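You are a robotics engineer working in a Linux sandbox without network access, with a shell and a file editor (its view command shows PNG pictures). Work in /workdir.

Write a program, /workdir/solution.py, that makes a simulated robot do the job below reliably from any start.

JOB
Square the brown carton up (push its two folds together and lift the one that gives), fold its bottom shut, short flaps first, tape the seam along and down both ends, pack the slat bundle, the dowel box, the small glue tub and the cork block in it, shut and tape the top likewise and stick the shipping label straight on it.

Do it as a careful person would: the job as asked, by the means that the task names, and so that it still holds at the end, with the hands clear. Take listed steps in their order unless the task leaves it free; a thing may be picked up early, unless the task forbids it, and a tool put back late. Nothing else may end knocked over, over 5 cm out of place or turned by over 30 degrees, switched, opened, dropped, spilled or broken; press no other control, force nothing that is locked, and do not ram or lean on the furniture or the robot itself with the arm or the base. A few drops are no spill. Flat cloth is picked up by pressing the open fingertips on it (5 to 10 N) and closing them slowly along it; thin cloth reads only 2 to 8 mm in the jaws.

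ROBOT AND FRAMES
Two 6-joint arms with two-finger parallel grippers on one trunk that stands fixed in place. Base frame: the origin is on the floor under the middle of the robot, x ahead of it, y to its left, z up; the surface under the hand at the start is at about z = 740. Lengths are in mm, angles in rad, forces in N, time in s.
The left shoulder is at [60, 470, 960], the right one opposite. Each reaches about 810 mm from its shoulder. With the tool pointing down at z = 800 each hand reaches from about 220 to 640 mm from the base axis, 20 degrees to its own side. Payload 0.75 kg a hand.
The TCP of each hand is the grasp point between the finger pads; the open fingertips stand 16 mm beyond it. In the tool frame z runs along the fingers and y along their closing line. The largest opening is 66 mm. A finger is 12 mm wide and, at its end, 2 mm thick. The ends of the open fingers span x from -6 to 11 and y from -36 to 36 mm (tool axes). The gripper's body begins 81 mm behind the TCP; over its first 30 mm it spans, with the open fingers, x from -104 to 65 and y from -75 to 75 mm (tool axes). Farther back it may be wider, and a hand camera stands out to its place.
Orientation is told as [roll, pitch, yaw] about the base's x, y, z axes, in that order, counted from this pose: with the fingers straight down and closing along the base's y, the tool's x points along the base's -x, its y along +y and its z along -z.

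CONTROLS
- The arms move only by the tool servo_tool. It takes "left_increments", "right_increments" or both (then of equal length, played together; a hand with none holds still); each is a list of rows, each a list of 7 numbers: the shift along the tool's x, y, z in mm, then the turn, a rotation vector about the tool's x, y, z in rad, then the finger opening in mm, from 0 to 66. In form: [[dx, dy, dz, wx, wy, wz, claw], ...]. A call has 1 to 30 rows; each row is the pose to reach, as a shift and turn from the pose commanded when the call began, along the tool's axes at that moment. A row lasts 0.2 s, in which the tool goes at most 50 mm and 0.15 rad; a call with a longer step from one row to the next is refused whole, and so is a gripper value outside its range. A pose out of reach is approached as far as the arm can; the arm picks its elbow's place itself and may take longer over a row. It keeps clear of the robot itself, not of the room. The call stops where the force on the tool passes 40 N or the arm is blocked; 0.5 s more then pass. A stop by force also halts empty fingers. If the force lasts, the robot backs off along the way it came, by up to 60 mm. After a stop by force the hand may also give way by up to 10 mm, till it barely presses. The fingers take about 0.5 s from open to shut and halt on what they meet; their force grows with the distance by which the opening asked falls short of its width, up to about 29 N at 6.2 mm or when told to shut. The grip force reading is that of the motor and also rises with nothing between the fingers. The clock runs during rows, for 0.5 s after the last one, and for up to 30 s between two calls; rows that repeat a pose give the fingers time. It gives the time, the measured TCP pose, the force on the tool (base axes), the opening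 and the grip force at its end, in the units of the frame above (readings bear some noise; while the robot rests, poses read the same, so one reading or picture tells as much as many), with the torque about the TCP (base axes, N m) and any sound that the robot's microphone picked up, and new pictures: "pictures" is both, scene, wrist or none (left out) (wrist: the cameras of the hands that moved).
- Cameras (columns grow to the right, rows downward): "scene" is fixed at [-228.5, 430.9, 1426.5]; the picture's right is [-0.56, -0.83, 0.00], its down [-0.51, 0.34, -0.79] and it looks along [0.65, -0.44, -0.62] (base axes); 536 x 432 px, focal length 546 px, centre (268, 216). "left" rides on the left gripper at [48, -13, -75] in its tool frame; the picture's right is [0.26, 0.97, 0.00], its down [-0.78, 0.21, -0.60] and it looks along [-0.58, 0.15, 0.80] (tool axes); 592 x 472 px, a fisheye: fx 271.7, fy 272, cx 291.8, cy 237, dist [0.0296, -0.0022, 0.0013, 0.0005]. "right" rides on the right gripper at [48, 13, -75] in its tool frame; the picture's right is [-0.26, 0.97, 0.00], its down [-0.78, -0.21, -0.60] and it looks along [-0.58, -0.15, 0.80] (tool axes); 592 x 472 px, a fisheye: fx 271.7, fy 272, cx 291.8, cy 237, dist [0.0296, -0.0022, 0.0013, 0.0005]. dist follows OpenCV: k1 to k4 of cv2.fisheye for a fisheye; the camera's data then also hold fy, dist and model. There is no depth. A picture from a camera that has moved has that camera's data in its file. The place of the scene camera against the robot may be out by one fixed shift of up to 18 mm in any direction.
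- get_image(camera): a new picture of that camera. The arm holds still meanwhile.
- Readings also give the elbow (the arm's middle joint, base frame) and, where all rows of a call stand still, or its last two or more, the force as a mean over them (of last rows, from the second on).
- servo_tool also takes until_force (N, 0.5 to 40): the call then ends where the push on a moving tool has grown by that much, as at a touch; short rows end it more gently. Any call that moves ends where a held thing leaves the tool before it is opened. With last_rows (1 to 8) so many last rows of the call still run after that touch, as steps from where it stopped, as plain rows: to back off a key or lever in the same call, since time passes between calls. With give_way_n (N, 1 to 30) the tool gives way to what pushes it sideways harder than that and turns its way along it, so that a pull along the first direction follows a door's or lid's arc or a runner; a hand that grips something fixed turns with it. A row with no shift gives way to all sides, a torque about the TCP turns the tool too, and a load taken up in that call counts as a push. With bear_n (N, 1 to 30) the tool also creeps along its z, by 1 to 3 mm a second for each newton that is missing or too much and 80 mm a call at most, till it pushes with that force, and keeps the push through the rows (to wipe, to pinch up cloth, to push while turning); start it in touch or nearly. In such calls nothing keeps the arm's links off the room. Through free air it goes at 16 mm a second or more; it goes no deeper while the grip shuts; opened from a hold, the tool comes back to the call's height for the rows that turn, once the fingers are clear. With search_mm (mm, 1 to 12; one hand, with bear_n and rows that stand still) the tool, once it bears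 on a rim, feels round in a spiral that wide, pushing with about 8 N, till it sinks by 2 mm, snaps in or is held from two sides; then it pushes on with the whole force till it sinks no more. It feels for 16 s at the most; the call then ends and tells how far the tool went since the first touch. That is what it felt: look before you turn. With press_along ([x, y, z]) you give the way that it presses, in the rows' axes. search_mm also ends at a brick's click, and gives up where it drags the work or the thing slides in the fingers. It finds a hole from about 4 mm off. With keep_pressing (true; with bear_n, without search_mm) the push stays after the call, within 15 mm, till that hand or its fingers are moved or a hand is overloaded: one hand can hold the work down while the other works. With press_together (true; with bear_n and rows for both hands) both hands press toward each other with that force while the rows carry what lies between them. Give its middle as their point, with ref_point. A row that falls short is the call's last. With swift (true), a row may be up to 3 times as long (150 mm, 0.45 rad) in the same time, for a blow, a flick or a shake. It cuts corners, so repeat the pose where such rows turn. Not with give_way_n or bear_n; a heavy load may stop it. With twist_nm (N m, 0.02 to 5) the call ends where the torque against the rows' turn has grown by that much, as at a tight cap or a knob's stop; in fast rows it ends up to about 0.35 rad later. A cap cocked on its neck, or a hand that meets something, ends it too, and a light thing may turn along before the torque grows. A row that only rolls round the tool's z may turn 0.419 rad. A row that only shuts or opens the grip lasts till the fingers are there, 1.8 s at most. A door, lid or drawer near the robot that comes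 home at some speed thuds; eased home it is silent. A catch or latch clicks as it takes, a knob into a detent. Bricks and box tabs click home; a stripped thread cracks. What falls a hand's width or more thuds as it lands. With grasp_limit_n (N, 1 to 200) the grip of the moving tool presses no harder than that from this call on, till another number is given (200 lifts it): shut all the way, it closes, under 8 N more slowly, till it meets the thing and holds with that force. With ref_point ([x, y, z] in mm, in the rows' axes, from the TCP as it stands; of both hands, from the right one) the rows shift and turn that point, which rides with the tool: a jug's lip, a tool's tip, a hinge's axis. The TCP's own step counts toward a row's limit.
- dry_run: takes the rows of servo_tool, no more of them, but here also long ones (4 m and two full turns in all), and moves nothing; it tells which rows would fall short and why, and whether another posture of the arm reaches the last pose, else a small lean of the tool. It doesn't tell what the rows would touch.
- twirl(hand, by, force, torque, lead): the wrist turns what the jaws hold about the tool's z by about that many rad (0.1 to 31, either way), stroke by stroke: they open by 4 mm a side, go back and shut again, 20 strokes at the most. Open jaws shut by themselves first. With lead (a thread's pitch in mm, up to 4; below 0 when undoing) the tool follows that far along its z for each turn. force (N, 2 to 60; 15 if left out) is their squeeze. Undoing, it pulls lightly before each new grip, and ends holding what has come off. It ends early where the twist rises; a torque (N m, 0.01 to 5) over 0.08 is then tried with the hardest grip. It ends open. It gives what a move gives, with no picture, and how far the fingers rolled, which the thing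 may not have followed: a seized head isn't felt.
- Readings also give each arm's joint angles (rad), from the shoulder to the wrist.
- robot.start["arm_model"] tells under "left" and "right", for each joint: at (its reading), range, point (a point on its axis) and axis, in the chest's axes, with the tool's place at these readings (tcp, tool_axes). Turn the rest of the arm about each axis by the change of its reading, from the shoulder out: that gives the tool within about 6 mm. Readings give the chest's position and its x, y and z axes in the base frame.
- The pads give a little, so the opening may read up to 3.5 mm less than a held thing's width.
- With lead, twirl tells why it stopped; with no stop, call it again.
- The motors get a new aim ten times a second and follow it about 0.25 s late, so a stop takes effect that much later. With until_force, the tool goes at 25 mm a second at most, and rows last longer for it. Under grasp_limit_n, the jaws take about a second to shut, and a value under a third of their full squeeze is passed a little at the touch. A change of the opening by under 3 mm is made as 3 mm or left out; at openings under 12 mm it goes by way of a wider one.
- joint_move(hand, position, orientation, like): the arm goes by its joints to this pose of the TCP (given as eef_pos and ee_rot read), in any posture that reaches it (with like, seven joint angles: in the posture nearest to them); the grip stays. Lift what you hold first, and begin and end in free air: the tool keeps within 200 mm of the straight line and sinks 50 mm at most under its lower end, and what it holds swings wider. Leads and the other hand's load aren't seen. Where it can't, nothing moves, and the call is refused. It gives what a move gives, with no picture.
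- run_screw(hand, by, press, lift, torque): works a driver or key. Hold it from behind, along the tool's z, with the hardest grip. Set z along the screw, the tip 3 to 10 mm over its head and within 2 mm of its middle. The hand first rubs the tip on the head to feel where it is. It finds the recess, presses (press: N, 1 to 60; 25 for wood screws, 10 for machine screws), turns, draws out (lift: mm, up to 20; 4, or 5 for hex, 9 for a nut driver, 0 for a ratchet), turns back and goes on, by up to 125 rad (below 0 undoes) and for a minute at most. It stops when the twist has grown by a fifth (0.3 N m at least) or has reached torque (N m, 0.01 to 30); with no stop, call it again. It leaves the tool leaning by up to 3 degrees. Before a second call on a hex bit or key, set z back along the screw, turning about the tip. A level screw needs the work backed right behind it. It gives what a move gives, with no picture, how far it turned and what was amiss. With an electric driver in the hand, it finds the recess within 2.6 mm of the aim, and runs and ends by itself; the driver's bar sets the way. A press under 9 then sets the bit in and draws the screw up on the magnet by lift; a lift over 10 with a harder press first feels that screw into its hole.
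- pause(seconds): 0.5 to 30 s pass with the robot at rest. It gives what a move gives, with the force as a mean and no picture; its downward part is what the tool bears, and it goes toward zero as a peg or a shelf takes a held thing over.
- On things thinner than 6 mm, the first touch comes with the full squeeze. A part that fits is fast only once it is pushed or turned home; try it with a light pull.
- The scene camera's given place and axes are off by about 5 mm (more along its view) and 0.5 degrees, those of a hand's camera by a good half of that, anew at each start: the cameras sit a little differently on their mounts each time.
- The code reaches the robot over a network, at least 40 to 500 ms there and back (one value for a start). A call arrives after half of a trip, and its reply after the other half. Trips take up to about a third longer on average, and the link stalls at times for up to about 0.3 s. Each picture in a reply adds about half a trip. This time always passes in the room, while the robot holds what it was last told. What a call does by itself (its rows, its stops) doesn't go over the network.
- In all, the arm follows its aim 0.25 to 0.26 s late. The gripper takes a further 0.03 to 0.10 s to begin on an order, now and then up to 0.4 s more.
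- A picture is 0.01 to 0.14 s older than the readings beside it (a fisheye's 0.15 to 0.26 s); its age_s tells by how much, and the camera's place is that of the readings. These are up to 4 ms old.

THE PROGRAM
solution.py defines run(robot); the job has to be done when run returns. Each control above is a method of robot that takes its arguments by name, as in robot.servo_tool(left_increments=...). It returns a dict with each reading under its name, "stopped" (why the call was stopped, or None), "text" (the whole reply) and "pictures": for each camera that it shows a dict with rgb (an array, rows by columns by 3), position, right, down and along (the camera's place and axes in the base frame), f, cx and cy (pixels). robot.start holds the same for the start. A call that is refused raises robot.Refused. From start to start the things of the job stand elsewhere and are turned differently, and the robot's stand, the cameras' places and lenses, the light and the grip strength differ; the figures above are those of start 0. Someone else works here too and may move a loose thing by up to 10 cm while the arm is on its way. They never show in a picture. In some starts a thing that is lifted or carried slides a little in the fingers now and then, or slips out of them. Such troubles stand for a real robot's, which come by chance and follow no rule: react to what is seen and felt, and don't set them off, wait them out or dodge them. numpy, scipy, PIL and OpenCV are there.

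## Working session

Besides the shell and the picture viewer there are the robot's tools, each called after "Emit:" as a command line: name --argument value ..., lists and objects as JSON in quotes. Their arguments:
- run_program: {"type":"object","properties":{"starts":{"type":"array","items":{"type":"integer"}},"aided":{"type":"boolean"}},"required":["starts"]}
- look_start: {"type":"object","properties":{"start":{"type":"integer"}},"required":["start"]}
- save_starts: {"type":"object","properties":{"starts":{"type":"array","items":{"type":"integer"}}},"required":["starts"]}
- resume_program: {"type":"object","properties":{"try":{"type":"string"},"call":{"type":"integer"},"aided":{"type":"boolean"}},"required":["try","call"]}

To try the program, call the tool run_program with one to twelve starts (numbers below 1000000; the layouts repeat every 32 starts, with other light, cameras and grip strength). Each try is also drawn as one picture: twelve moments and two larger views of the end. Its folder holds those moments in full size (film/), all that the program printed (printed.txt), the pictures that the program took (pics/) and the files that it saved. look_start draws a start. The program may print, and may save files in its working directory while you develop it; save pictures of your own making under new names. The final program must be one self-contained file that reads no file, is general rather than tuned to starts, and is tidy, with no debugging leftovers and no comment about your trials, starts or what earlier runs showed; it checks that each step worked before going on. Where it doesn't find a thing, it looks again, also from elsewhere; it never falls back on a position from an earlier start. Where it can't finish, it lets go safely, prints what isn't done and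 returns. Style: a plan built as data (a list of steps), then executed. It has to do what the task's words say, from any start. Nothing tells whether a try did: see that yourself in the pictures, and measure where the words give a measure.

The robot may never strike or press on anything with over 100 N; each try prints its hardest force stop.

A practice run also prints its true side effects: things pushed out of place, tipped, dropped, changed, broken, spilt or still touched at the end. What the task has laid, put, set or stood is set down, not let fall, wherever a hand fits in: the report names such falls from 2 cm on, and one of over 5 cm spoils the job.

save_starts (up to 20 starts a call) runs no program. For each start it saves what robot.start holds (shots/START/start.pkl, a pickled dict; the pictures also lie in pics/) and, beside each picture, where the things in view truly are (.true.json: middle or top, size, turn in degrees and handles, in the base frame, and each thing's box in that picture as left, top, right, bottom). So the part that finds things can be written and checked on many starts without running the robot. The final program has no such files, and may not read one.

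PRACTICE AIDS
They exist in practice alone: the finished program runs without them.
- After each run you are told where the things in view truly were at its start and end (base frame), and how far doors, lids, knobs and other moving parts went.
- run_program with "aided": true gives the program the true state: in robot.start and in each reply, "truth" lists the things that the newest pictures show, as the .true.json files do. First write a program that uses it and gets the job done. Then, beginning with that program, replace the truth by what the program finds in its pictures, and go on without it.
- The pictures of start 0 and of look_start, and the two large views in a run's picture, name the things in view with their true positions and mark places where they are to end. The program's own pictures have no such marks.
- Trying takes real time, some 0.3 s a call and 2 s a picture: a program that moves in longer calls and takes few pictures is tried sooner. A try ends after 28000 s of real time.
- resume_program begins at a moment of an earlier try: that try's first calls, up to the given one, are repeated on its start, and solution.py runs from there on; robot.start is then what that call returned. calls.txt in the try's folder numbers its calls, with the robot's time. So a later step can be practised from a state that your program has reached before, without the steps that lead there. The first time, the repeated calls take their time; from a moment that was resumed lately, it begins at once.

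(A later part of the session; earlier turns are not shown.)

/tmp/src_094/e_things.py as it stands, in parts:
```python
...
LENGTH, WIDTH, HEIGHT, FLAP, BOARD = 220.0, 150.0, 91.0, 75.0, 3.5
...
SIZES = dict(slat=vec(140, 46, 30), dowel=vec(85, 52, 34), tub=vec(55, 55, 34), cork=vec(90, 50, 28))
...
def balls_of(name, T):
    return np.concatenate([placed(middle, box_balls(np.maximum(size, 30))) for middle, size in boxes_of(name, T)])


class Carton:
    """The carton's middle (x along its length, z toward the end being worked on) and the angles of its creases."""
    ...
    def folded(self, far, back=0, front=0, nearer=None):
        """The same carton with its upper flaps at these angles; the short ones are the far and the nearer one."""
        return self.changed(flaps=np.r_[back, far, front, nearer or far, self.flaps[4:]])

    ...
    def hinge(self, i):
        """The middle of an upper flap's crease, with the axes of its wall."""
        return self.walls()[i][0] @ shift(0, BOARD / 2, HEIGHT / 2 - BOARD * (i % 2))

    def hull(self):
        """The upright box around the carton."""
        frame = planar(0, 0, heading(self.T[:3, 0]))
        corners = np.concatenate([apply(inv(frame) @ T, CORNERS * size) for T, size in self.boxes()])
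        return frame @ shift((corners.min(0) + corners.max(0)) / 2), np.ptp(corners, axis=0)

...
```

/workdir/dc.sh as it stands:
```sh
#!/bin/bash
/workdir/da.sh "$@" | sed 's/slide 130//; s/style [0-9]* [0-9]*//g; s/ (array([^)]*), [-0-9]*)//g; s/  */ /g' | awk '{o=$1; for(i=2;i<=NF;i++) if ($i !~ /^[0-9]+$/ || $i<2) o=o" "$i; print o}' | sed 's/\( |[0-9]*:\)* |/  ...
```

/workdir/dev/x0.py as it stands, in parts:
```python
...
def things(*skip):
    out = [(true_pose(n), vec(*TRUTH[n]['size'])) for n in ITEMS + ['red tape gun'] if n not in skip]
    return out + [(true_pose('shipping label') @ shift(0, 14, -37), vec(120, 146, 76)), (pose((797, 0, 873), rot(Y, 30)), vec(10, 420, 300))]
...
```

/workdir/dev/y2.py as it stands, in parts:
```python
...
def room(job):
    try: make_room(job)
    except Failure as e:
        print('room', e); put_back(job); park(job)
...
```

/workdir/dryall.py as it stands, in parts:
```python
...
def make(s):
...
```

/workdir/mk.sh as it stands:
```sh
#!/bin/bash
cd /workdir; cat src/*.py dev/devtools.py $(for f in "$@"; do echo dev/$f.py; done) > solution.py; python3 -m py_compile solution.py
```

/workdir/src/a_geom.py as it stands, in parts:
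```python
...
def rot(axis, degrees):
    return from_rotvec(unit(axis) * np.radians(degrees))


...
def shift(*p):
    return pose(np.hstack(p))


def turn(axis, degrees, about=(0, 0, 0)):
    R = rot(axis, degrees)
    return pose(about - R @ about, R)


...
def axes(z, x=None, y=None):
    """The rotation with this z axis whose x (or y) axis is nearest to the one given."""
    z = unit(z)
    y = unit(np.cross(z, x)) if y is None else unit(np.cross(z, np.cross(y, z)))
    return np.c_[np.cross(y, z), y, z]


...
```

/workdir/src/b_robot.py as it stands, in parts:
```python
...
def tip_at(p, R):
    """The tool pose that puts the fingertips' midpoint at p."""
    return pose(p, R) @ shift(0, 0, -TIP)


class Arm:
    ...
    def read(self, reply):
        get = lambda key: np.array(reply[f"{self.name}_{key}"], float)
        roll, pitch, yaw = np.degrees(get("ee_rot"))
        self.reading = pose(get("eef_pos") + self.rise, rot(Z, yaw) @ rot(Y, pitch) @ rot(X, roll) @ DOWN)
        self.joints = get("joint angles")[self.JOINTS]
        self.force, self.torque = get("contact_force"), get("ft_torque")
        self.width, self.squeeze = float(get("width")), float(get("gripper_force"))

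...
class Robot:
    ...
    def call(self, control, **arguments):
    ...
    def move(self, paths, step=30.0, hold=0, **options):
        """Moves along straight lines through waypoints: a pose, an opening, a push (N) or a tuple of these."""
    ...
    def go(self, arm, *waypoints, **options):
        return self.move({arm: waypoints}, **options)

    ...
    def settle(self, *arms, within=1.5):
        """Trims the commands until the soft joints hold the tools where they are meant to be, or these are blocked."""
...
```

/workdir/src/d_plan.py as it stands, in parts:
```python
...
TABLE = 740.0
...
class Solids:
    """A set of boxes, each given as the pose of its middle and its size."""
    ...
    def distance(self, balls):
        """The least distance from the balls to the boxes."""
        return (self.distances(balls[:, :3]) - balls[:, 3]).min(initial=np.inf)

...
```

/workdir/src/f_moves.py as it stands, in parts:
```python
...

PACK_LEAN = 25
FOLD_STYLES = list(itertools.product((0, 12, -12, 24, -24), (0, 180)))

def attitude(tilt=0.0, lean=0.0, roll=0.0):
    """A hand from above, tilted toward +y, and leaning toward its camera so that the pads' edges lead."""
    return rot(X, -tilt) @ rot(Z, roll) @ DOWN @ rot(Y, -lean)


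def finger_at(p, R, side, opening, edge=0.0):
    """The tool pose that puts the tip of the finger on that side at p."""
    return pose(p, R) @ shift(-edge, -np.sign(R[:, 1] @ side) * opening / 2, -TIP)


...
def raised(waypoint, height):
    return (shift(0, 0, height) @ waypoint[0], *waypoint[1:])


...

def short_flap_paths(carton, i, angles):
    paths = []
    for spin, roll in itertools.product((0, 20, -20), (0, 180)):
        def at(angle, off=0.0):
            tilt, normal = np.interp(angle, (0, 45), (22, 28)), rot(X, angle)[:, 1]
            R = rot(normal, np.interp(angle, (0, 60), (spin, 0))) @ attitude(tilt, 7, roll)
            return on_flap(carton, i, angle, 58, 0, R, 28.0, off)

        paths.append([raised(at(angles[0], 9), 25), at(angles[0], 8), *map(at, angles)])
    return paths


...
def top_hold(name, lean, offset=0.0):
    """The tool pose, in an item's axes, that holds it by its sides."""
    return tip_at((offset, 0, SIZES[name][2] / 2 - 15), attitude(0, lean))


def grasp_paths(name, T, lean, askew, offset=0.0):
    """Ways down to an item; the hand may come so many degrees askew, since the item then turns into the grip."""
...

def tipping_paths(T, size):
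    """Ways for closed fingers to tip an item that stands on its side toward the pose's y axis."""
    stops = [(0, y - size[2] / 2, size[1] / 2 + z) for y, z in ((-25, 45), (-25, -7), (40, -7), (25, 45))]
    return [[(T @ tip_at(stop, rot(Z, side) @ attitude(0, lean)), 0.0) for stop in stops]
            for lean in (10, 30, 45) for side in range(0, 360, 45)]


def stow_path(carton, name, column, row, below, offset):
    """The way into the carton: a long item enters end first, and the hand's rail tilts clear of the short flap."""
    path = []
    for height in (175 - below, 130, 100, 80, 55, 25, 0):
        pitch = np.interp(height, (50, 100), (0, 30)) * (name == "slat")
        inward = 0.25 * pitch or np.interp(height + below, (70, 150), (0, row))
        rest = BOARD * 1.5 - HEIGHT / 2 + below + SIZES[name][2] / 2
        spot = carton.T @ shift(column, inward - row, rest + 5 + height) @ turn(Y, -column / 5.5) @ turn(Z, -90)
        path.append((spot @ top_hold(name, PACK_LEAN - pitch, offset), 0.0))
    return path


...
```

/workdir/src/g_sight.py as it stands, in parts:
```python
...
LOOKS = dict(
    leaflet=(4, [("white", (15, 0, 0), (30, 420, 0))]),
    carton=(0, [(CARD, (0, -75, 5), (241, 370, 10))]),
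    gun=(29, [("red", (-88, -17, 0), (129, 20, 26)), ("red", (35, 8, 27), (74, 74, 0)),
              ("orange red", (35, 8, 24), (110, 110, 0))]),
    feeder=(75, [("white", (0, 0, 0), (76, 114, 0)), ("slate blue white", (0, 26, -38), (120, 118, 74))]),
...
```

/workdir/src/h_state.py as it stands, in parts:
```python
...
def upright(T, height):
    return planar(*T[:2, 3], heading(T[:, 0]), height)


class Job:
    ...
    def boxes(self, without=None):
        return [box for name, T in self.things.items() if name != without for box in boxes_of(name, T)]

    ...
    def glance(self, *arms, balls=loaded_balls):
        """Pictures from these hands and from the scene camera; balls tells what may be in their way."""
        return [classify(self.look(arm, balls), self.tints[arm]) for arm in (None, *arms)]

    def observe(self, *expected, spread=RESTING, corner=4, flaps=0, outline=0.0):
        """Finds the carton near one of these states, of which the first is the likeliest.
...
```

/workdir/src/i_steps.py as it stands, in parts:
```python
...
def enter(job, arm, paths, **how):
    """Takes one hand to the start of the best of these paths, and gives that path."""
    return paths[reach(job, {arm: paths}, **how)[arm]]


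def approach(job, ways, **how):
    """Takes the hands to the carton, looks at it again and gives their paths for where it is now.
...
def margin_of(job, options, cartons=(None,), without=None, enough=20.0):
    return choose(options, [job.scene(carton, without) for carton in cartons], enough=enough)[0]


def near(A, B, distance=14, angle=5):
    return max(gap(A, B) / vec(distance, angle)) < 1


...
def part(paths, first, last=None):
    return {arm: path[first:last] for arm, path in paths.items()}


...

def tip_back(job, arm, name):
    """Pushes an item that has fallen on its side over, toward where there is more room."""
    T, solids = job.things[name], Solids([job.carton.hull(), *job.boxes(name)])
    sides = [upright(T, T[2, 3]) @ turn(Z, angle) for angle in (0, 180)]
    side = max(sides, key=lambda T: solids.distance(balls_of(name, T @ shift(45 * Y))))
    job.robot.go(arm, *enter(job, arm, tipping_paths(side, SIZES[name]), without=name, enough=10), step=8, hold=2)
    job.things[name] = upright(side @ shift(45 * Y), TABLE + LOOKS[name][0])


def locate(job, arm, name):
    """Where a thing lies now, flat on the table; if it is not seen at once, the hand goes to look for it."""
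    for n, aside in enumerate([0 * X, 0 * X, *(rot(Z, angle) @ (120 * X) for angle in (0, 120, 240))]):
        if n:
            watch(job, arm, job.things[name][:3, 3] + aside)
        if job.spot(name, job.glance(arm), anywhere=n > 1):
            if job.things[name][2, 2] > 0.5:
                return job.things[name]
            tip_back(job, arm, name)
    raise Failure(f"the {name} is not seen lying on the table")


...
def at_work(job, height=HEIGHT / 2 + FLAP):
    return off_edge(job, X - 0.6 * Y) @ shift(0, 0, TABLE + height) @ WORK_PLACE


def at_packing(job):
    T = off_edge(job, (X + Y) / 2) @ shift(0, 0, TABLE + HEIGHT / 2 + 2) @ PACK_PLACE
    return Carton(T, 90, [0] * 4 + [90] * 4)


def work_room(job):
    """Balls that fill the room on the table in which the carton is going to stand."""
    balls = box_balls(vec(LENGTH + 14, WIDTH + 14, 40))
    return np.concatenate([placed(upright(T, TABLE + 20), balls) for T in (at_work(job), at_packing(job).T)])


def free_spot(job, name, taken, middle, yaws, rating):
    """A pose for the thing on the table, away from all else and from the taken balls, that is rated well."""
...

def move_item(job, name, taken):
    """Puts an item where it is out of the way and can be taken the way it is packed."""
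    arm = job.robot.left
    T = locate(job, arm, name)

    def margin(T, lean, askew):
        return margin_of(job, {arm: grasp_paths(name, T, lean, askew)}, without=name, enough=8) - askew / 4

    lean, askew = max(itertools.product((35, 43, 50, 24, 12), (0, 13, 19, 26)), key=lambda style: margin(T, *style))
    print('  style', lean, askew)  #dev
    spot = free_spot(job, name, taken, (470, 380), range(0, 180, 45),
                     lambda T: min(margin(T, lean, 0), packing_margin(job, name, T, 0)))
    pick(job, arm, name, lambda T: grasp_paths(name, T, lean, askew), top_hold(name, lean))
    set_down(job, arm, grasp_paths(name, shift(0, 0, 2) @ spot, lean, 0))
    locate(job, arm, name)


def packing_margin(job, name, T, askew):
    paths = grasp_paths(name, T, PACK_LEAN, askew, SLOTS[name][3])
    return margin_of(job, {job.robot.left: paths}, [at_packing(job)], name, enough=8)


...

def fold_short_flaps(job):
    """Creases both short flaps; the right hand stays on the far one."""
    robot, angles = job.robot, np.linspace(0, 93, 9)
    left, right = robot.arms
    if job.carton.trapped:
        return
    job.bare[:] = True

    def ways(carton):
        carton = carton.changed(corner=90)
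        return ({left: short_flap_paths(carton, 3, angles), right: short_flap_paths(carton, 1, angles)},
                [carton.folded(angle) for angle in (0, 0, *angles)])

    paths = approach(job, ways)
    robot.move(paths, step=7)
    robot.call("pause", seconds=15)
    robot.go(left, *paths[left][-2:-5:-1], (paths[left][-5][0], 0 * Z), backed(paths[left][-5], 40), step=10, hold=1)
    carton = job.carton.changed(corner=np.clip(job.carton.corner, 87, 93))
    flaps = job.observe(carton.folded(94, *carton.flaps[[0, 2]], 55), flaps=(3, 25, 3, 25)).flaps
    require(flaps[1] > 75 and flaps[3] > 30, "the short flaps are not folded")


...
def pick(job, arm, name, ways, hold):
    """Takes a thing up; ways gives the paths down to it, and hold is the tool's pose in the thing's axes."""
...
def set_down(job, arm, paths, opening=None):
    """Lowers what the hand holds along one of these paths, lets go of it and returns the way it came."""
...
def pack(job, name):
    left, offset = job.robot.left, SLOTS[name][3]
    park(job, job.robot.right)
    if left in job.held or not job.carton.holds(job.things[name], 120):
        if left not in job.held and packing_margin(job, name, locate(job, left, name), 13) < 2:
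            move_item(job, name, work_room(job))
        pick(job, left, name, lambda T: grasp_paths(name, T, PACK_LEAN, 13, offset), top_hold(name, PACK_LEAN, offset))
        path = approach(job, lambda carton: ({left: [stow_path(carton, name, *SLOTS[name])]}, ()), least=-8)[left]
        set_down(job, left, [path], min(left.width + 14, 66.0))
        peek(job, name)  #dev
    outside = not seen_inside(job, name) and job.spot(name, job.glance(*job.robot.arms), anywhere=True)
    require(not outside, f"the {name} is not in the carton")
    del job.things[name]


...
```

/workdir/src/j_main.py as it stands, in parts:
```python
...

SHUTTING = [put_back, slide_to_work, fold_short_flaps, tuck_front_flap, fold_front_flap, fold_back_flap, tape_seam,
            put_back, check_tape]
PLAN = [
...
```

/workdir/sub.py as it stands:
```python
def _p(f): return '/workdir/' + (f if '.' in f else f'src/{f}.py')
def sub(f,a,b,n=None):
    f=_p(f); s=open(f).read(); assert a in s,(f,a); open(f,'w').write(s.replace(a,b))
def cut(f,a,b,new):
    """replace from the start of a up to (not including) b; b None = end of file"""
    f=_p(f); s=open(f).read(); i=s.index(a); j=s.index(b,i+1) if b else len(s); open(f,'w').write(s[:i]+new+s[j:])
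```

```bash
cd /workdir && cat > /tmp/e.py <<'E'
from sub import *
cut('f_moves', 'def tipping_paths', 'def stow_path', '''def poke_paths(T, stops):
    """Ways for closed fingertips to pass through these places (y, z) in the pose's axes."""
    return [[(T @ tip_at((0, y, z), rot(Z, side) @ attitude(0, lean)), 0.0) for y, z in stops]
            for lean in (10, 30, 45) for side in range(0, 360, 30)]


''')
sub('f_moves', 'def short_flap_paths', '''def spread_paths(carton, i, angles):
    """Ways for the inner finger of a hand that comes astride a long flap to bend it outward and to ease it back."""
    paths = []
    for spin, roll in itertools.product((0, 25, -25, 40, -40), (0, 180)):
        def at(angle, off=0.0):
            face = carton.hinge(i) @ turn(X, angle)
            force = 0.0 if off else 6 * np.clip((angles[0] - angle) / 25, 0, 1)
            tip = (0, -BOARD / 2 - 3 - off, FLAP - 20)
            return face @ finger_at(tip, rot(Y, spin) @ attitude(8, 0, roll), -Y, 40), 40.0, force * face[:3, 1]

        way_in = [raised(at(angles[0], 16), 55), at(angles[0], 16), *map(at, angles)]
        paths.append(way_in + way_in[::-1])
    return paths


def short_flap_paths''')
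cut('i_steps', 'def tip_back', 'def locate', '''def sides_of(T):
    return [upright(T, T[2, 3]) @ turn(Z, angle) for angle in (0, 180)]


def room_for(job, name, T):
    return Solids([job.carton.hull(), *job.boxes(name)]).distance(balls_of(name, T))


def tip_back(job, arm, name):
    """Pushes an item that has fallen on its side over, toward where there is more room."""
    side = max(sides_of(job.things[name]), key=lambda T: room_for(job, name, T @ shift(45 * Y)))
    paths = poke_paths(side @ shift(SIZES[name][::-1] * (0, -0.5, 0)), ((-25, 45), (-25, -7), (40, -7), (25, 45)))
    job.robot.go(arm, *enter(job, arm, paths, without=name, enough=10), step=8, hold=2)
    job.things[name] = upright(side @ shift(45 * Y), TABLE + LOOKS[name][0])


''')
sub('i_steps', "paths = poke_paths(side @ shift(SIZES[name][::-1] * (0, -0.5, 0)), ((-25, 45), (-25, -7), (40, -7), (25, 45)))",
 "edge = side @ shift(0, -SIZES[name][2] / 2, SIZES[name][1] / 2)\n    paths = poke_paths(edge, ((-25, 45), (-25, -7), (40, -7), (25, 45)))")
cut('i_steps', 'def move_item', 'def packing_margin', '''def grasp_margin(job, name, T, lean, askew):
    return margin_of(job, {job.robot.left: grasp_paths(name, T, lean, askew)}, without=name, enough=8) - askew / 4


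def move_item(job, name, taken):
    """Puts an item where it is out of the way and can be taken the way it is packed."""
    arm = job.robot.left
    T = locate(job, arm, name)
    lean, askew = max(itertools.product(LEANS, (0, 13, 19, 26)), key=lambda style: grasp_margin(job, name, T, *style))
    print('  style', lean, askew)  #dev
    spot = free_spot(job, name, taken, (470, 380), range(0, 180, 45),
                     lambda T: min(grasp_margin(job, name, T, lean, 0), packing_margin(job, name, T, 0)))
    pick(job, arm, name, lambda T: grasp_paths(name, T, lean, askew), top_hold(name, lean))
    set_down(job, arm, grasp_paths(name, shift(0, 0, 2) @ spot, lean, 0))
    locate(job, arm, name)


def rake(job, name):
    """Draws an item toward the left shoulder if it is too far away for a square grip; tells whether it was done."""
    arm, T = job.robot.left, job.things[name]
    if max(grasp_margin(job, name, T, lean, 13) for lean in LEANS) > -2:
        return False
    side = max(sides_of(T), key=lambda T: (arm.shoulder - T[:3, 3]) @ T[:3, 1])
    free = list(itertools.takewhile(lambda way: room_for(job, name, side @ shift(way * Y)) > 20, range(20, 101, 20)))
    way = max(free, default=0)
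    paths = poke_paths(side @ shift(0, -SIZES[name][1] / 2, 0), ((-34, 45), (-34, 0), (way - 20, 0), (way - 34, 45)))
    print('  rake', name, way, round(margin_of(job, {arm: paths}, without=name), 1))  #dev
    if not way or margin_of(job, {arm: paths}, without=name) < 0:
        return False
    above, *stroke = enter(job, arm, paths, without=name, enough=10)
    if job.spot(name, job.glance(arm)) and near(job.things[name], T):
        job.robot.go(arm, *stroke, step=8, hold=2)
        job.things[name] = side @ shift(way * Y)
    return True


def bring_near(job, name):
    """Sees to it that an item lies where it can be taken the way it is packed."""
    for _ in range(3):
        if packing_margin(job, name, locate(job, job.robot.left, name), 13) > 2:
            break
        if not rake(job, name):
            move_item(job, name, work_room(job))


''')
sub('i_steps', '''        if left not in job.held and packing_margin(job, name, locate(job, left, name), 13) < 2:
            move_item(job, name, work_room(job))
''', '''        if left not in job.held:
            bring_near(job, name)
''')
sub('f_moves', 'PACK_LEAN = 25\n', 'PACK_LEAN, LEANS = 25, (35, 43, 50, 24, 12)\n')
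sub('i_steps', 'def fold_short_flaps', '''def spread_long_flaps(job):
    """Bends both long flaps outward, against each other, if one leans so far in that it bars an upright short flap."""
    robot = job.robot
    for last in (-24, -32, -40):
        if job.carton.flaps[[0, 2]].max() < 3 or job.carton.flaps[[1, 3]].min() > 20:
            return

        def ways(carton):
            angles = [np.linspace(carton.flaps[i], last, 5) for i in (0, 2)]
            states = [carton.folded(carton.flaps[1], *both, carton.flaps[3]) for both in zip(*angles)]
            states = states[:1] * 2 + states
            return {arm: spread_paths(carton, i, angles[i // 2]) for arm, i in zip(robot.arms, (0, 2))}, states + states[::-1]

        paths = approach(job, ways)
        robot.move(part(paths, 0, 7), step=7)
        robot.call("pause", seconds=10)
        robot.move(part(paths, 7), step=7)
        job.observe(job.carton.folded(job.carton.flaps[1], 0, 0, job.carton.flaps[3]), flaps=(6, 0, 6, 0))


def fold_short_flaps''')
sub('j_main', '''SHUTTING = [put_back, slide_to_work, fold_short_flaps, tuck_front_flap, fold_front_flap, fold_back_flap, tape_seam,
            put_back, check_tape]''', '''SHUTTING = [put_back, slide_to_work, spread_long_flaps, fold_short_flaps, tuck_front_flap, fold_front_flap,
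            fold_back_flap, tape_seam, put_back, check_tape]''')
E
./py /tmp/e.py && ./mk.sh rep y1 && cat > /tmp/far2.py <<'E'
import sys
sys.argv=['x','[]']
exec(open('/workdir/dryall.py').read())
print=builtins.print
for s,name in ((4,'cork'),(11,'cork'),(12,'slat'),(14,'cork'),(24,'slat')):
    job=make(s); job.carton=at_packing(job)
    for n in SIZES:
        if n==name: break
        job.things.pop(n)
    print('==',s,name,job.things[name][:3,3])
    try: bring_near(job,name); print(job.things[name][:3,3], packing_margin(job,name,job.things[name],0))
    except Failure as e: print(e)
job=make(17); job.carton=Carton(at_work(job,47.5),92,[1,-1,6,1]+[90]*4); job.things.pop('slat')
spread_long_flaps(job)
job=make(21); job.carton=Carton(at_work(job),85,[4,-1,6,1]+[0]*4)
spread_long_flaps(job)
E
time ./py /tmp/far2.py
```

```text
== 4 cork [710. 353. 754.]
  rake cork 100 -inf
  style 12 26
  spot cork 8.0 (array([460., 390.]), 45)
  pick 8.6 l30
  grip cork 50 0.0 [-0. -0. -0.]
  pick 10.0 l0
  down 0 0 0 | 0 0 0
[459.95 389.99 754.  ] 8.0
== 11 cork [678. 191. 754.]
  rake cork 100 -inf
  style 24 26
  spot cork 8.0 (array([485., 315.]), 0)
  pick 5.2 l35
  grip cork 50 0.1 [ 0. -0.  0.]
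  pick 10.0 l0
  down 0 0 0 | 0 0 0
[484.93 314.96 754.  ] 8.0
== 12 slat [690. 188. 755.]
  rake slat 100 -inf
  style 43 19
  spot slat 8.0 (array([610., 240.]), 45)
  pick 6.8 l23
  grip slat 50 0.0 [-0.  0.  0.]
  pick 10.0 l0
  down 0 0 0 | 0 0 0
[609.97 240.02 755.  ] 8.0
== 14 cork [653. 209. 754.]
  rake cork 100 1.8
  pick 1.8 l34
[564.71 255.95 754.  ] 8.0
== 24 slat [621. 138. 755.]
  rake slat 100 -1.2
  style 24 19
  spot slat 8.0 (array([460., 240.]), 0)
  pick 7.3 l23
  grip slat 50 0.1 [0. 0. 0.]
  pick 10.0 l0
  down 0 0 0 | 0 0 0
[459.93 239.99 755.  ] 8.0
  pick 19.2 l4 r4
  pick 0.7 l8 r0
real	0m5.246s
user	0m5.327s
sys	0m0.067s
```

```bash
cd /workdir && cat > /tmp/e.py <<'E'
from sub import *
cut('f_moves', 'def poke_paths', 'def stow_path', '''def poke_paths(T, stops):
    """Ways for closed fingertips to pass through these stops: y and z in the pose's axes, and a force downward."""
    return [[(T @ finger_at((0, y, z), rot(Z, side) @ attitude(0, lean), Y, 0, 9), 0.0, -force * Z) for y, z, force in stops]
            for lean in (10, 30, 45) for side in range(0, 360, 30)]


''')
sub('i_steps', "((-25, 45), (-25, -7), (40, -7), (25, 45))", "((-25, 45, 0), (-25, -10, 0), (40, -10, 0), (25, 45, 0))")
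cut('i_steps', 'def rake', 'def bring_near', '''def drag_in(job, name):
    """Drags an item by its top toward the left shoulder if it is too far away to be gripped; tells whether it tried."""
    arm, T = job.robot.left, job.things[name]
    if max(grasp_margin(job, name, T, lean, 13) for lean in LEANS) > -2:
        return False
    side = max(sides_of(T), key=lambda T: (arm.shoulder - T[:3, 3]) @ T[:3, 1])
    free = itertools.takewhile(lambda way: room_for(job, name, side @ shift(way * Y)) > 20, range(20, 101, 20))
    way = max(free, default=0)
    stops = (0, 40, 0), (0, 8, 0), (0, 0, 0), (0, 0, 7), (way, 0, 7), (way, 0, 0), (way, 40, 0)
    paths = poke_paths(side @ shift(0, -12, SIZES[name][2] / 2), stops)
    print('  drag', name, way, round(margin_of(job, {arm: paths}, without=name), 1))  #dev
    if not way or margin_of(job, {arm: paths}, without=name) < 0:
        return False
    path = enter(job, arm, paths, without=name, enough=10)
    if job.spot(name, job.glance(arm)) and near(job.things[name], T):
        job.robot.go(arm, path[1], step=8, hold=2)
        job.robot.settle(arm)
        job.robot.go(arm, *path[2:], step=6, hold=2)
        job.things[name] = side @ shift(way * Y)
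    return True


''')
sub('i_steps', 'if not rake(job, name)', 'if not drag_in(job, name)')
E
./py /tmp/e.py && ./mk.sh rep y1 && time ./py /tmp/far2.py; sed -n 1,140p src/g_sight.py
```

```text
== 4 cork [710. 353. 754.]
  drag cork 100 18.2
  pick 8.8 l21
[611.84 372.08 754.  ] 8.0
== 11 cork [678. 191. 754.]
  drag cork 100 10.9
  pick 8.2 l32
[581.87 218.56 754.  ] 7.0
== 12 slat [690. 188. 755.]
  drag slat 100 6.0
  pick 6.0 l31
[590.75 175.81 755.  ] 7.0
== 14 cork [653. 209. 754.]
  drag cork 100 18.2
  pick 8.9 l20
[564.71 255.95 754.  ] 8.0
== 24 slat [621. 138. 755.]
  drag slat 100 16.2
  pick 8.9 l20
[531.12 181.84 755.  ] 8.0
  pick 19.2 l4 r4
  pick 0.7 l8 r0


# ---------------------------------------------------------------- seeing

# Log ratios of red to green and of green to blue in per cent, counted from those of the table. The robot is grey.
TINTS = dict(grey=(-8, -11), slate=(-20, -23), blue=(-36, -40), green=(-50, 14), mint=(-29, -3), table=(0, 0),
             tan=(5, 16), orange=(20, 48), red=(58, 0))
COLOURS = [*TINTS, "white"]
CARD = "tan orange"
TABLE_AREA = (490, 0), (340, 720)

# The height of each thing's middle over the table, and the boxes that it shows. A flat square stands for a disc.
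LOOKS = dict(
    leaflet=(4, [("white", (15, 0, 0), (30, 420, 0))]),
    carton=(0, [(CARD, (0, -75, 5), (241, 370, 10))]),
    gun=(29, [("red", (-88, -17, 0), (129, 20, 26)), ("red", (35, 8, 27), (74, 74, 0)),
              ("orange red", (35, 8, 24), (110, 110, 0))]),
    feeder=(75, [("white", (0, 0, 0), (76, 114, 0)), ("slate blue white", (0, 26, -38), (120, 118, 74))]),
    slat=(15, [("blue slate", (0, 0, 0), (42, 46, 30)), ("tan orange white blue slate", (0, 0, 0), (140, 46, 30))]),
    dowel=(17, [("green mint", (0, 0, 0), (85, 52, 34))]),
    tub=(17, [("red", (0, 0, 17), (55, 55, 0))]),
    cork=(14, [(CARD, (0, 0, 0), (90, 50, 28))]),
    label=(0, [("white", (0, 0, 0), (76, 114, 0))]))
LOOKS.update({f"fallen {name}": (SIZES[name][1] / 2, [(own, at, (x, z, y)) for own, at, (x, y, z) in LOOKS[name][1]])
              for name in ("slat", "dowel", "cork")})

# Places along and above the carton's middle that the tape has to cover, with the least contrast that it shows there.
TAPE_TRACK = np.array([(117, 14, 14), (117, 33, 14), *((x, 50, 32) for x in np.linspace(93, -93, 7)),
                       (-117, 33, 14), (-117, 14, 14)])


def shades_of(view):
    """For each pixel its two tints and its log brightness, in per cent."""
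    red, green, blue = cv2.split(100 * np.log(cv2.GaussianBlur(view.rgb.astype(np.float32), (0, 0), 0.6) + 6))
    return cv2.merge([red - green, green - blue, green])


def sample(image, uv, how=cv2.INTER_LINEAR):
    values = cv2.remap(image, uv.reshape(len(uv), -1, 2).astype(np.float32), None, how)
    return values.reshape(uv.shape[:-1] + image.shape[2:])


def ground_grid(middle, half, pitch):
    xs, ys = (np.arange(m - h, m + h, pitch) for m, h in zip(middle, half))
    return np.stack(np.meshgrid(xs, ys, TABLE, indexing="ij"), -1)[:, :, 0]


def table_tint(views, points):
    shades = np.array([sample(shades_of(view), view.project(points)) for view in views])
    return np.median(shades[shades[..., 2] > np.percentile(shades[..., 2], 95) - 45], 0)[:2]


def classify(view, tint):
    """Gives each pixel of the view the number of its colour."""
    view.shades = shades_of(view)
    tints = cv2.GaussianBlur(view.shades[..., :2], (0, 0), 0.8) - tint
    view.colours = np.argmin([((tints - t) ** 2).sum(2) for t in np.float32([*TINTS.values()])], 0).astype(np.uint8)
    view.colours[(view.colours < 2) & (view.shades[..., 2] > 505.0 + 25 * view.colours)] = COLOURS.index("white")
    view.colours[view.shades[..., 2] + view.shades[..., 0] < 350] = COLOURS.index("grey")
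    return view


def near_edge(views):
    """How far ahead of the robot the table begins; the floor before it is darker."""
    grid = ground_grid((310, -30), (110, 250), 4)
    light = np.hstack([sample(view.shades, view.project(grid))[..., 2] for view in views])
    shown = np.hstack([sample(view.colours, view.project(grid), cv2.INTER_NEAREST) > 0 for view in views])
    dark = shown & (light < np.median(light[-5:][shown[-5:]]) - 50)
    return grid[np.argmax(np.cumsum(2 * dark.sum(1) - shown.sum(1))), 0, 0]


def among(colours, names):
    return np.array([colour in names.split() for colour in COLOURS])[colours]


def colour_map(views, grid, names, screens=()):
    """For each point the share of the views that show one of these colours; near and steep views count most."""
    votes, total, screens = 0, 0, Solids(screens)
    for view in views:
        colours, sight = sample(view.colours, view.project(grid), cv2.INTER_NEAREST), view.eye - grid
        shown = (colours > 0) & ~screens.hide(grid.reshape(-1, 3), view.eye).reshape(colours.shape)
        weight = shown * (300 * sight[..., 2] / norm(sight) ** 2) ** 4
        votes, total = votes + weight * among(colours, names), total + weight
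    return np.float32(votes / (total + 1e-4))


def search(views, looks, near=None, turns=(), screens=(), pitch=4.0):
    """The likeliest poses of a thing: anywhere on the table, or near a pose and turned from it by one of these."""
    height, parts = looks
    if near is None:
        grid, yaws = ground_grid(*TABLE_AREA, pitch), np.arange(-180, 180, 7.5)
    else:
        grid, yaws = ground_grid(near[:2, 3], (130 + parts[0][2][0],) * 2, pitch), heading(near[:, 0]) + turns
    scores = np.zeros((len(yaws), *grid.shape[:2]))
    for names, centre, size in parts:
        seen = colour_map(views, grid + (height + centre[2] + size[2] / 2) * Z, names, screens)
        span = pitch * ((norm(vec(*centre[:2])) + norm(vec(*size[:2])) / 2 + 24) // pitch)
        around = ground_grid((pitch / 2, pitch / 2), (span + pitch / 2,) * 2, pitch)
        for score, yaw in zip(scores, yaws):
            local = (around @ rot(Z, yaw) - centre)[..., :2]
            out = norm(local) - size[0] / 2 if size[0] == size[1] else (abs(local) - vec(*size[:2]) / 2).max(2)
            inside, rim = out < 0, (out >= 0) & (out < 16)
            score += cv2.filter2D(seen, -1, inside / inside.sum() - rim / rim.sum(), borderType=cv2.BORDER_REPLICATE)
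    scores[:, Solids(screens).distances(grid.reshape(-1, 3) + height * Z).reshape(grid.shape[:2]) < 8] = -1
    for _ in range(3):
        k, i, j = np.unravel_index(scores.argmax(), scores.shape)
        if scores[k, i, j] > 0.12 * len(parts):
            yield planar(*grid[i, j, :2], yaws[k], TABLE + height)
        scores[:, norm(grid - grid[i, j]) < 40] = -1


def edge_pieces(size):
    """Pairs of points that cut the edges of a box, or the rim of a disc, into short pieces."""
    if size[0] == size[1]:
        lines = [np.array([size[0] / 2 * vec(cosd(a), sind(a), 0) for a in range(0, 361, 15)])]
    else:
        corners = np.unique(CORNERS * size, axis=0)
        lines = [np.linspace(a, b, int(np.sqrt(norm(a - b))))
                 for a, b in itertools.combinations(corners, 2) if (a != b).sum() == 1 and norm(a - b) > 12]
    return np.concatenate([np.stack([line[:-1], line[1:]], 1) for line in lines])


def visible(view, points, solids):
    return view.frames(points) & ~solids.hide(points, view.eye) & (view.past_robot(points) > -8)


def find_edges(view, pieces, inner, names, blur):
    """Looks across the pieces for edges that have one of these colours on their inner side.

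    Gives for each piece the direction across it, how far off its edge is, how sure that is and whether it is in view.
    """
    middles, ends = pieces.mean(1), view.project(pieces)
    across = unit(np.cross(pieces[:, 1] - pieces[:, 0], middles - view.eye))
    across *= np.where(((middles - inner) * across).sum(1) < 0, -1, 1)[:, None]
    stride = view.project(middles + across) - view.project(middles)
    step = np.maximum(0.9 / np.maximum(norm(stride), 0.01), blur / 4)[:, None]
    offsets = np.arange(-13, 14) * step
    uv = np.linspace(ends[:, 0], ends[:, 1], 5, axis=1)[:, None] + (offsets[..., None] * stride[:, None])[:, :, None]
    shades, colours = sample(view.shades, uv), sample(view.colours, uv, cv2.INTER_NEAREST)
    contrast = norm(np.median(shades[:, 2:] - shades[:, :-2], 2) * (1.5, 2, 1))
real	0m2.756s
user	0m2.770s
sys	0m0.091s
```

```bash
cd /workdir && cat > /tmp/st.py <<'E'
import glob,re
o=[]
for d in sorted(glob.glob('/workdir/runs/09[3-8]_*')):
    try: L=[re.sub(r' +',' ',re.sub(r'array|np.float64|[][()]','',l)).strip() for l in open(d+'/out.txt')]
    except: continue
    idx=[i for i,l in enumerate(L) if l.startswith('CK') and 'stand_up' in l]
    for i in idx[:1]:
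        c=[l for l in L[i-3:i] if l.startswith('C#')]
        if c:
            w=c[-1].split(); o.append(w[7]+':'+','.join(w[8:12]))
print(' '.join(o))
E
python3 /tmp/st.py; cat dev/devtools.py
```

```text
c82:-2,0,-1,0 c83:-2,2,1,-1 c82:-1,0,-1,1 c83:-1,1,-2,0 c83:-2,1,-1,0 c84:-1,1,0,0 c83:-3,2,0,-1 c84:-1,1,0,0 c83:-1,0,0,0 c84:0,0,-1,1 c83:-2,2,1,4 c85:-1,0,-1,0 c82:-1,0,-2,0 c83:0,0,-1,1 c83:-1,0,0,3 c82:-1,0,-1,-1 c89:2,1,0,0 c83:-1,0,0,-1 c82:-1,1,-1,1 c83:-1,-1,-2,0 c84:-1,1,0,0 c83:-1,0,-1,0 c83:-2,1,1,-1 c83:-1,0,0,0 c84:-2,2,1,-1 c84:-1,0,-1,1 c83:0,-1,-2,1 c83:-1,0,0,0 c84:-1,0,0,0 c83:0,0,-1,2 c82:-1,2,1,-1 c83:-2,1,0,0 c83:-2,1,0,-1 c83:-1,1,0,-1 c82:-2,0,-1,-1 c83:-2,-1,-1,1 c82:-2,0,0,-1 c82:0,0,-1,0 c84:-1,0,0,0 c81:-2,0,-3,0 c83:-1,-1,0,2 c83:-2,0,-1,0 c83:-1,-1,-1,1 c83:-1,1,1,0 c84:-1,-1,-1,0 c82:-1,1,0,0 c83:-1,-1,-1,1 c84:-1,0,-1,-1 c83:-1,-1,-2,0 c83:-2,0,-1,0 c84:-2,2,1,0 c83:-1,0,-1,0 c83:0,1,-2,1 c82:-1,-1,0,1 c84:-2,-1,-1,1 c84:-1,0,0,0 c83:-2,1,0,0 c84:-1,1,-1,1

import pickle, os, glob, time, traceback
np.set_printoptions(precision=2, suppress=True, linewidth=200)
LOG = []; TRUTH = {}; DEV = dict(calls=0, quiet=True, time=0)
_call = Robot.call
def _devcall(self, control, **a):
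    try: r = _call(self, control, **a)
    except Refusal as e:
        print('  REFUSED', DEV['calls'], control, str(e)[:330 if DEV.get('ref') != str(e) else 20], np.round(a.get('like', 0), 2)); DEV['ref'] = str(e); raise
    DEV['calls'] += 1
    DEV['time'] = r.get('time', DEV['time'])
    for t in r.get('truth') or []: TRUTH[t['name']] = dict(t, seen=DEV['calls'])
    extra = [l for l in r['text'].split('\n') if not l.startswith(('left_', 'right_', 'time', 'chest', 'taken', 'stops so far', 'heard: rip', 'left joints', 'right joints'))]
    extra += [l for l in r['text'].split('\n') if l.startswith(('left_', 'right_')) and l.split(':')[0].split('_', 1)[1] not in ('eef_pos', 'ee_rot', 'contact_force', 'mean force', 'ft_torque', 'width', 'gripper_force', 'joint angles', 'elbow')]
    if extra or r['stopped']: print('  !', DEV['calls'], *[e.split('; the commanded')[0] for e in extra])
    if r['stopped'] and 'held thing' not in r['stopped']: st('   stop', *self.arms)
    return r
Robot.call = _devcall
_play = Robot.play
def _devplay(self, tracks, **o):
    before = {a.name: a.q for a in tracks}
    r = _play(self, tracks, **o)
    LOG.append(('play', DEV['calls'], {a.name: dict(q0=before[a.name], rows=np.array([x[0] for x in tracks[a]]), trim=a.trim.copy(), q=a.joints + a.offset, now=a.now, aim=a.aim, force=a.force, torque=a.torque, width=a.width, stopped=r) for a in tracks}))
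    return r
Robot.play = _devplay
_look = Robot.look
def _devlook(self, arm=None):
    v = _look(self, arm)
    LOG.append(('view', DEV['calls'], dict({k: x for k, x in vars(v).items() if k != 'arm'}, name=arm.name if arm else 'scene', truth=dict(TRUTH), step=DEV.get('step'), hands={a.name: (a.now, a.joints + a.offset, a.width) for a in self.arms})))
    return v
Robot.look = _devlook
def st(tag, *arms):
    for a in arms:
        print(f"{tag} #{DEV['calls']} {a.name[0]}", a.now[:3, 3].round(0), 'err', (a.now - a.aim)[:3, 3].round(1), np.degrees(rotvec(a.now @ inv(a.aim))).round(1), 'F', a.force.round(0), 'w', a.width, a.squeeze)
def tr(tag='', *more):
    o = []
    for n, t in TRUTH.items():
        if t['seen'] < DEV['calls']: continue
        if 'now' in t: o.append(''.join(w[0] for w in n.split()[2:]) + f"={t['now']:.0f}")
        elif n == 'brown carton' or any(m in n for m in more): o.insert(0, f"{n.split()[-1]} {t['centre']} yaw {t['yaw']} tilt {t['tilt']}")
    print('  T', tag, f"#{DEV['calls']}", ' '.join(o))
def dump_state(job):
    link = job.robot.link; job.robot.link = None
    try: s = pickle.dumps(_flat(job))
    finally: job.robot.link = link
    return s
def _flat(o, memo=None):
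    memo = {} if memo is None else memo
    if type(o).__name__ in globals() and hasattr(o, '__dict__') and type(o) is globals()[type(o).__name__]:
        if id(o) in memo: return ('@ref', id(o))
        memo[id(o)] = 1; return ('@obj', id(o), type(o).__name__, {k: _flat(v, memo) for k, v in vars(o).items()})
    if isinstance(o, dict): return ('@dict', [(_flat(k, memo), _flat(v, memo)) for k, v in o.items()])
    if isinstance(o, (list, tuple)): return ('@seq', type(o), [_flat(v, memo) for v in o])
    return o
def _unflat(o, memo):
    if not isinstance(o, tuple): return o
    if o[0] == '@ref': return memo[o[1]]
    if o[0] == '@dict': return {_unflat(k, memo): _unflat(v, memo) for k, v in o[1]}
    if o[0] == '@seq': return o[1](_unflat(v, memo) for v in o[2])
    x = memo[o[1]] = object.__new__(globals()[o[2]])
    for k, v in o[3].items(): x.__dict__[k] = _unflat(v, memo)
    return x
def checkpoint(job, name):
    pickle.dump((dump_state(job), DEV['calls'], dict(TRUTH), name), open(f"ck_{DEV['time']:.1f}_{job.robot.right.reading[0, 3]:.0f}.pkl", 'wb'))
    print(f"CK {name} call {DEV['calls']} t={DEV['time']:.0f}")
def restore(link):
    """job and the name of the last finished step, if this is a resumed try"""
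    for t in link.start.get('truth') or []: TRUTH[t['name']] = dict(t, seen=0)
    if link.start['time'] < 0.3: return None, None
    fs = [(abs(float(f.split('_')[-2]) + 1 - link.start['time']) // 1.6 + abs(float(f.split('_')[-1][:-4]) - link.start['right_eef_pos'][0]) // 2, -os.path.getmtime(f), f) for f in glob.glob('/workdir/runs/*/ck_*.pkl') if f.split('/')[-2].split('start')[1].split('_')[0] == os.getcwd().split('start')[1].split('_')[0]]
    f = min(fs); s, DEV['calls'], t, name = pickle.load(open(f[2], 'rb')); print('restored', f[2][14:], name, round(f[0], 2))
    for k, v in t.items(): TRUTH.setdefault(k, v)
    job = upgrade(_unflat(pickle.loads(s), {})); job.robot.link = link
    for a in job.robot.arms:
        a.read(link.start)
        for k in ('push', 'pushing'): a.__dict__.setdefault(k, np.zeros(3))
        a.__dict__.setdefault('cargo', np.zeros((0, 4))); a.__dict__.setdefault('synced', False)
    return job, name
def run_steps(link, make, steps):
    job, done = restore(link)
    if job is None: job = make(link)
    names = steps.split()
    try:
        for s in names[names.index(done) + 1 if done else 0:]:
            DEV['step'] = s; globals()[s](job); checkpoint(job, s)
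    except Failure as e: print('FAILURE', DEV['step'], e)
    except Exception: print(traceback.format_exc()[-900:])
    finally: pickle.dump(LOG, open('log.pkl', 'wb'))
import builtins
def print(*a, **k):
    with open('out.txt', 'a') as f: builtins.print(*a, file=f, **k)
```

Emit:
resume_program --try "098_start145" --call 649 --aided true

```text
start 145: the program ran to its end; ended at 2076 s after 295 calls; force stops 0; side effects: none; picture: runs/099_start145/film.png
truly, at the start (base frame, mm): brown carton middle [403.0, 99.0, 742.0], turned -69.0 degrees; slat bundle middle [372.0, 325.0, 755.0], turned 153.0 degrees; brown carton inside top [366.0, 85.0, 818.0], turned -69.0 degrees; dowel box middle [437.0, 462.0, 757.0], turned -92.0 degrees; small glue tub middle [581.0, 483.0, 757.0], turned 152.0 degrees; cork block middle [622.0, 191.0, 754.0], turned 114.0 degrees; shipping label middle [394.0, -417.0, 815.0], turned -116.0 degrees; brown carton back bottom flap middle [378.0, -71.0, 751.0], turned to 0.0 degrees (shut 90.0, open 0.0); brown carton back wall middle [457.0, -41.0, 751.0], turned to 178.0 degrees (shut 90.0, open 0.0); brown carton front bottom flap middle [325.0, 69.0, 742.0], turned to 0.0 degrees (shut 90.0, open 0.0); brown carton left bottom flap middle [316.0, 103.0, 748.0], turned to 0.0 degrees (shut 90.0, open 0.0); brown carton left wall middle [391.0, 132.0, 748.0], turned to 2.0 degrees (shut 90.0, open 0.0); brown carton back top flap middle [535.0, -12.0, 751.0], turned to 0.0 degrees (shut 90.0, open 0.0); brown carton left top flap middle [466.0, 160.0, 748.0], turned to 0.0 degrees (shut 90.0, open 0.0); brown carton front top flap middle [482.0, 128.0, 742.0], turned to 0.0 degrees (shut 90.0,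 open 0.0); red tape gun middle [531.0, -237.0, 769.0], turned -1.0 degrees
truly, at the end (base frame, mm): brown carton middle [422.0, -22.0, 787.0], turned 146.0 degrees; brown carton inside top [465.0, 42.0, 748.0], turned 146.0 degrees; shipping label middle [445.0, 10.0, 835.0], turned 60.0 degrees; label feeder middle [417.0, -429.0, 777.0], turned -116.0 degrees; red tape gun middle [531.0, -238.0, 769.0], turned 0.0 degrees; brown carton right top flap middle [402.0, 85.0, 829.0], turned to 89.8 degrees (shut 90.0, open 0.0); brown carton right wall middle [370.0, 105.0, 787.0], turned to 88.3 degrees (shut 90.0, open 0.0); brown carton back top flap middle [483.0, 77.0, 833.0], turned to 90.1 degrees (shut 90.0, open 0.0); brown carton back wall middle [504.0, 109.0, 787.0], turned to 91.7 degrees (shut 90.0, open 0.0)
truly, parts that move: brown carton back bottom flap turns from 90 (shut) to 0 (open) degrees: 0 at the start, -7.4 to 90.3 on the way, 90 at the end; brown carton back wall turns from 90 (shut) to 0 (open) degrees: 178 at the start, 45 to 178 on the way, 91.7 at the end; brown carton front bottom flap turns from 90 (shut) to 0 (open) degrees: 0 at the start, -1.5 to 90.3 on the way, 90 at the end; brown carton left bottom flap turns from 90 (shut) to 0 (open) degrees: 0 at the start, 0 to 91.6 on the way, 89.7 at the end; brown carton left wall turns from 90 (shut) to 0 (open) degrees: 2 at the start, 2 to 135 on the way, 88.3 at the end; brown carton back top flap turns from 90 (shut) to 0 (open) degrees: 0 at the start, -23.6 to 90.3 on the way, 90.1 at the end; brown carton left top flap turns from 90 (shut) to 0 (open) degrees: 0 at the start, -1.4 to 94.1 on the way, 89.8 at the end; brown carton front top flap turns from 90 (shut) to 0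 (open) degrees: 0 at the start, -22 to 90.3 on the way, 90.1 at the end
```

```bash
cd /workdir && A=1 python3 f.py 99 | tr ';' '\n' | cut -c1-160 | head -32; python3 f.py 99 | tail -c 700
```

```text
==099_start145
restored 098_start145/ck_1398.3_362.pkl 8.1 slide_to_work 0.0
 pick 19.2 l4 r4
 C#660 189 0.58 391 -65 789 y-33 c90 0 -1 5 2 e2.1
 C#666 196 0.57 391 -65 789 y-33 c89 -10 -1 -10 3 e2.3
 <spread_long_flaps 666>
 pick 6.3 l0 r1
 C#679 246 0.58 392 -64 790 y-32 c92 -11 -1 -10 2 e2.5
 C#685 207 0.68 391 -62 790 y-32 c91 -10 93 -9 56 e2.6
 <fold_short_flaps 685>
 pick 5.6 l0
 C#692 290 0.70 391 -62 789 y-32 c92 -10 93 -10 56 e2.3
 C#698 176 0.73 392 -61 789 y-34 c92 -10 94 38 97 e1.5
 C#702 236 0.71 394 -58 789 y-35 c92 -10 94 17 75 e2.2
 <tuck_front_flap 702>
 pick 16.2 l0
 C#709 193 0.69 395 -59 789 y-35 c92 -10 94 17 75 e1.5
 C#715 145 0.70 394 -59 789 y-35 c92 32 85 17 91 e2.1
 pick 19.5 r1
 C#724 136 0.69 394 -60 789 y-36 c92 29 85 17 90 e2.7
 C#729 114 0.64 395 -62 786 y-35 c92 27 90 86 90 TRUE 394 -57 787 y-35 c92 33 90 90 90 90 90 90 90 a1
 <fold_front_flap 730>
 pick 16.6 l0
 C#739 183 0.71 392 -58 788 y-35 c92 15 90 92 90 e1.7
 C#745 193 0.69 394 -58 787 y-35 c92 91 90 87 90 e0.9
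 <fold_back_flap 745>
 L#747 gun 70 0.75 654 -298 769 y49 e 0 -5 0 y1
 pick 7.5 r0
 L#753 gun 129 0.76 656 -293 771 y48 e 1 0 2 y1
 L#757 gun 124 0.75 656 -294 771 y48 e 2 -1 2 y1
 gr gun 21.7 33.2 2.4 0.3 0.8
 21.7; s -126 0 67 8 0 | 7 3 0 22.0 rrsnap, r; s -138 0 67 | -2 1 2 22.0; s -126 2 67 8 | 7 4 1 22.0 r; s -126 2 46 8 | 10 6 -1 22.0 snap; <tape_seam 817>; G#821 gun 68 1.00 d 2 1 -4 r 0.4 2.2 0.5 w21.7 true 2 1 -4; down -2 -2 2 | 2 0 5; <put_back 828>; tape 30 30 84 87 80 80 79 80 76 78 73; <check_tape 838>; <park 840>; L#847 feeder 45 0.53 402 -419 814 y-120 e 3 -6 -1 y-5; feeder 13 15.; <take_label 856>; label 0.0 1 6 2 -8 3 2; <tack_label 875>; P label True 3 -37 46 yaw 93 tilt 0; label 0.64 4 2 -1 1 2 3; <press_label 901>; <park 903>; gr gun 21.7 32.6 1.8 0.2 0.7; G#934 gun 65 1.00 d 0 1 -2 r 0.5 -0.5 0.4 w21.7 true -1 0 -1; down 0 0 3 | 0 0 0; <return_gun 942>; <park 944>; ALL DONE 33
```

```bash
cd /workdir && ./py -c "
from sub import *
sub('i_steps','for last in (-24, -32, -40):','for last in (-20, -28, -36):')" && ./mk.sh rep y1 && ./dc.sh '[4,11,12,14,24,1,2,3,18,25,26,27]'
```

```text
1 |1: spot gun 9.1 |4: 0 0 |6: spot tub 8.0 |11:
2 |1: spot slat 8.0 spot gun 10.0 |4: 0 0 |11:
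3 |1: spot gun 5.3 |4: 0 0 |11:
4 |1: spot slat 8.0 |4: 0 0 |7: drag cork 18.2 |11:
11 |1: spot slat 8.0 spot gun 9.5 |4: 0 0 |7: drag cork 10.9 |11:
12 |4: drag slat 6.0 0 0 |11:
14 |1: spot gun 1.5 |4: 0 0 |7: drag cork 18.2 |11:
18 |1: spot slat 7.0 spot gun 8.3 |4: 0 0 |11:
24 |1: spot gun 10.0 |4: drag slat 16.2 0 0 |11:
25 |4: 0 0 |11:
26 |1: spot cork 8.0 |4: 0 0 |11:
27 |1: spot gun 10.0 |4: spot slat 8.0 0 0 |11:
```

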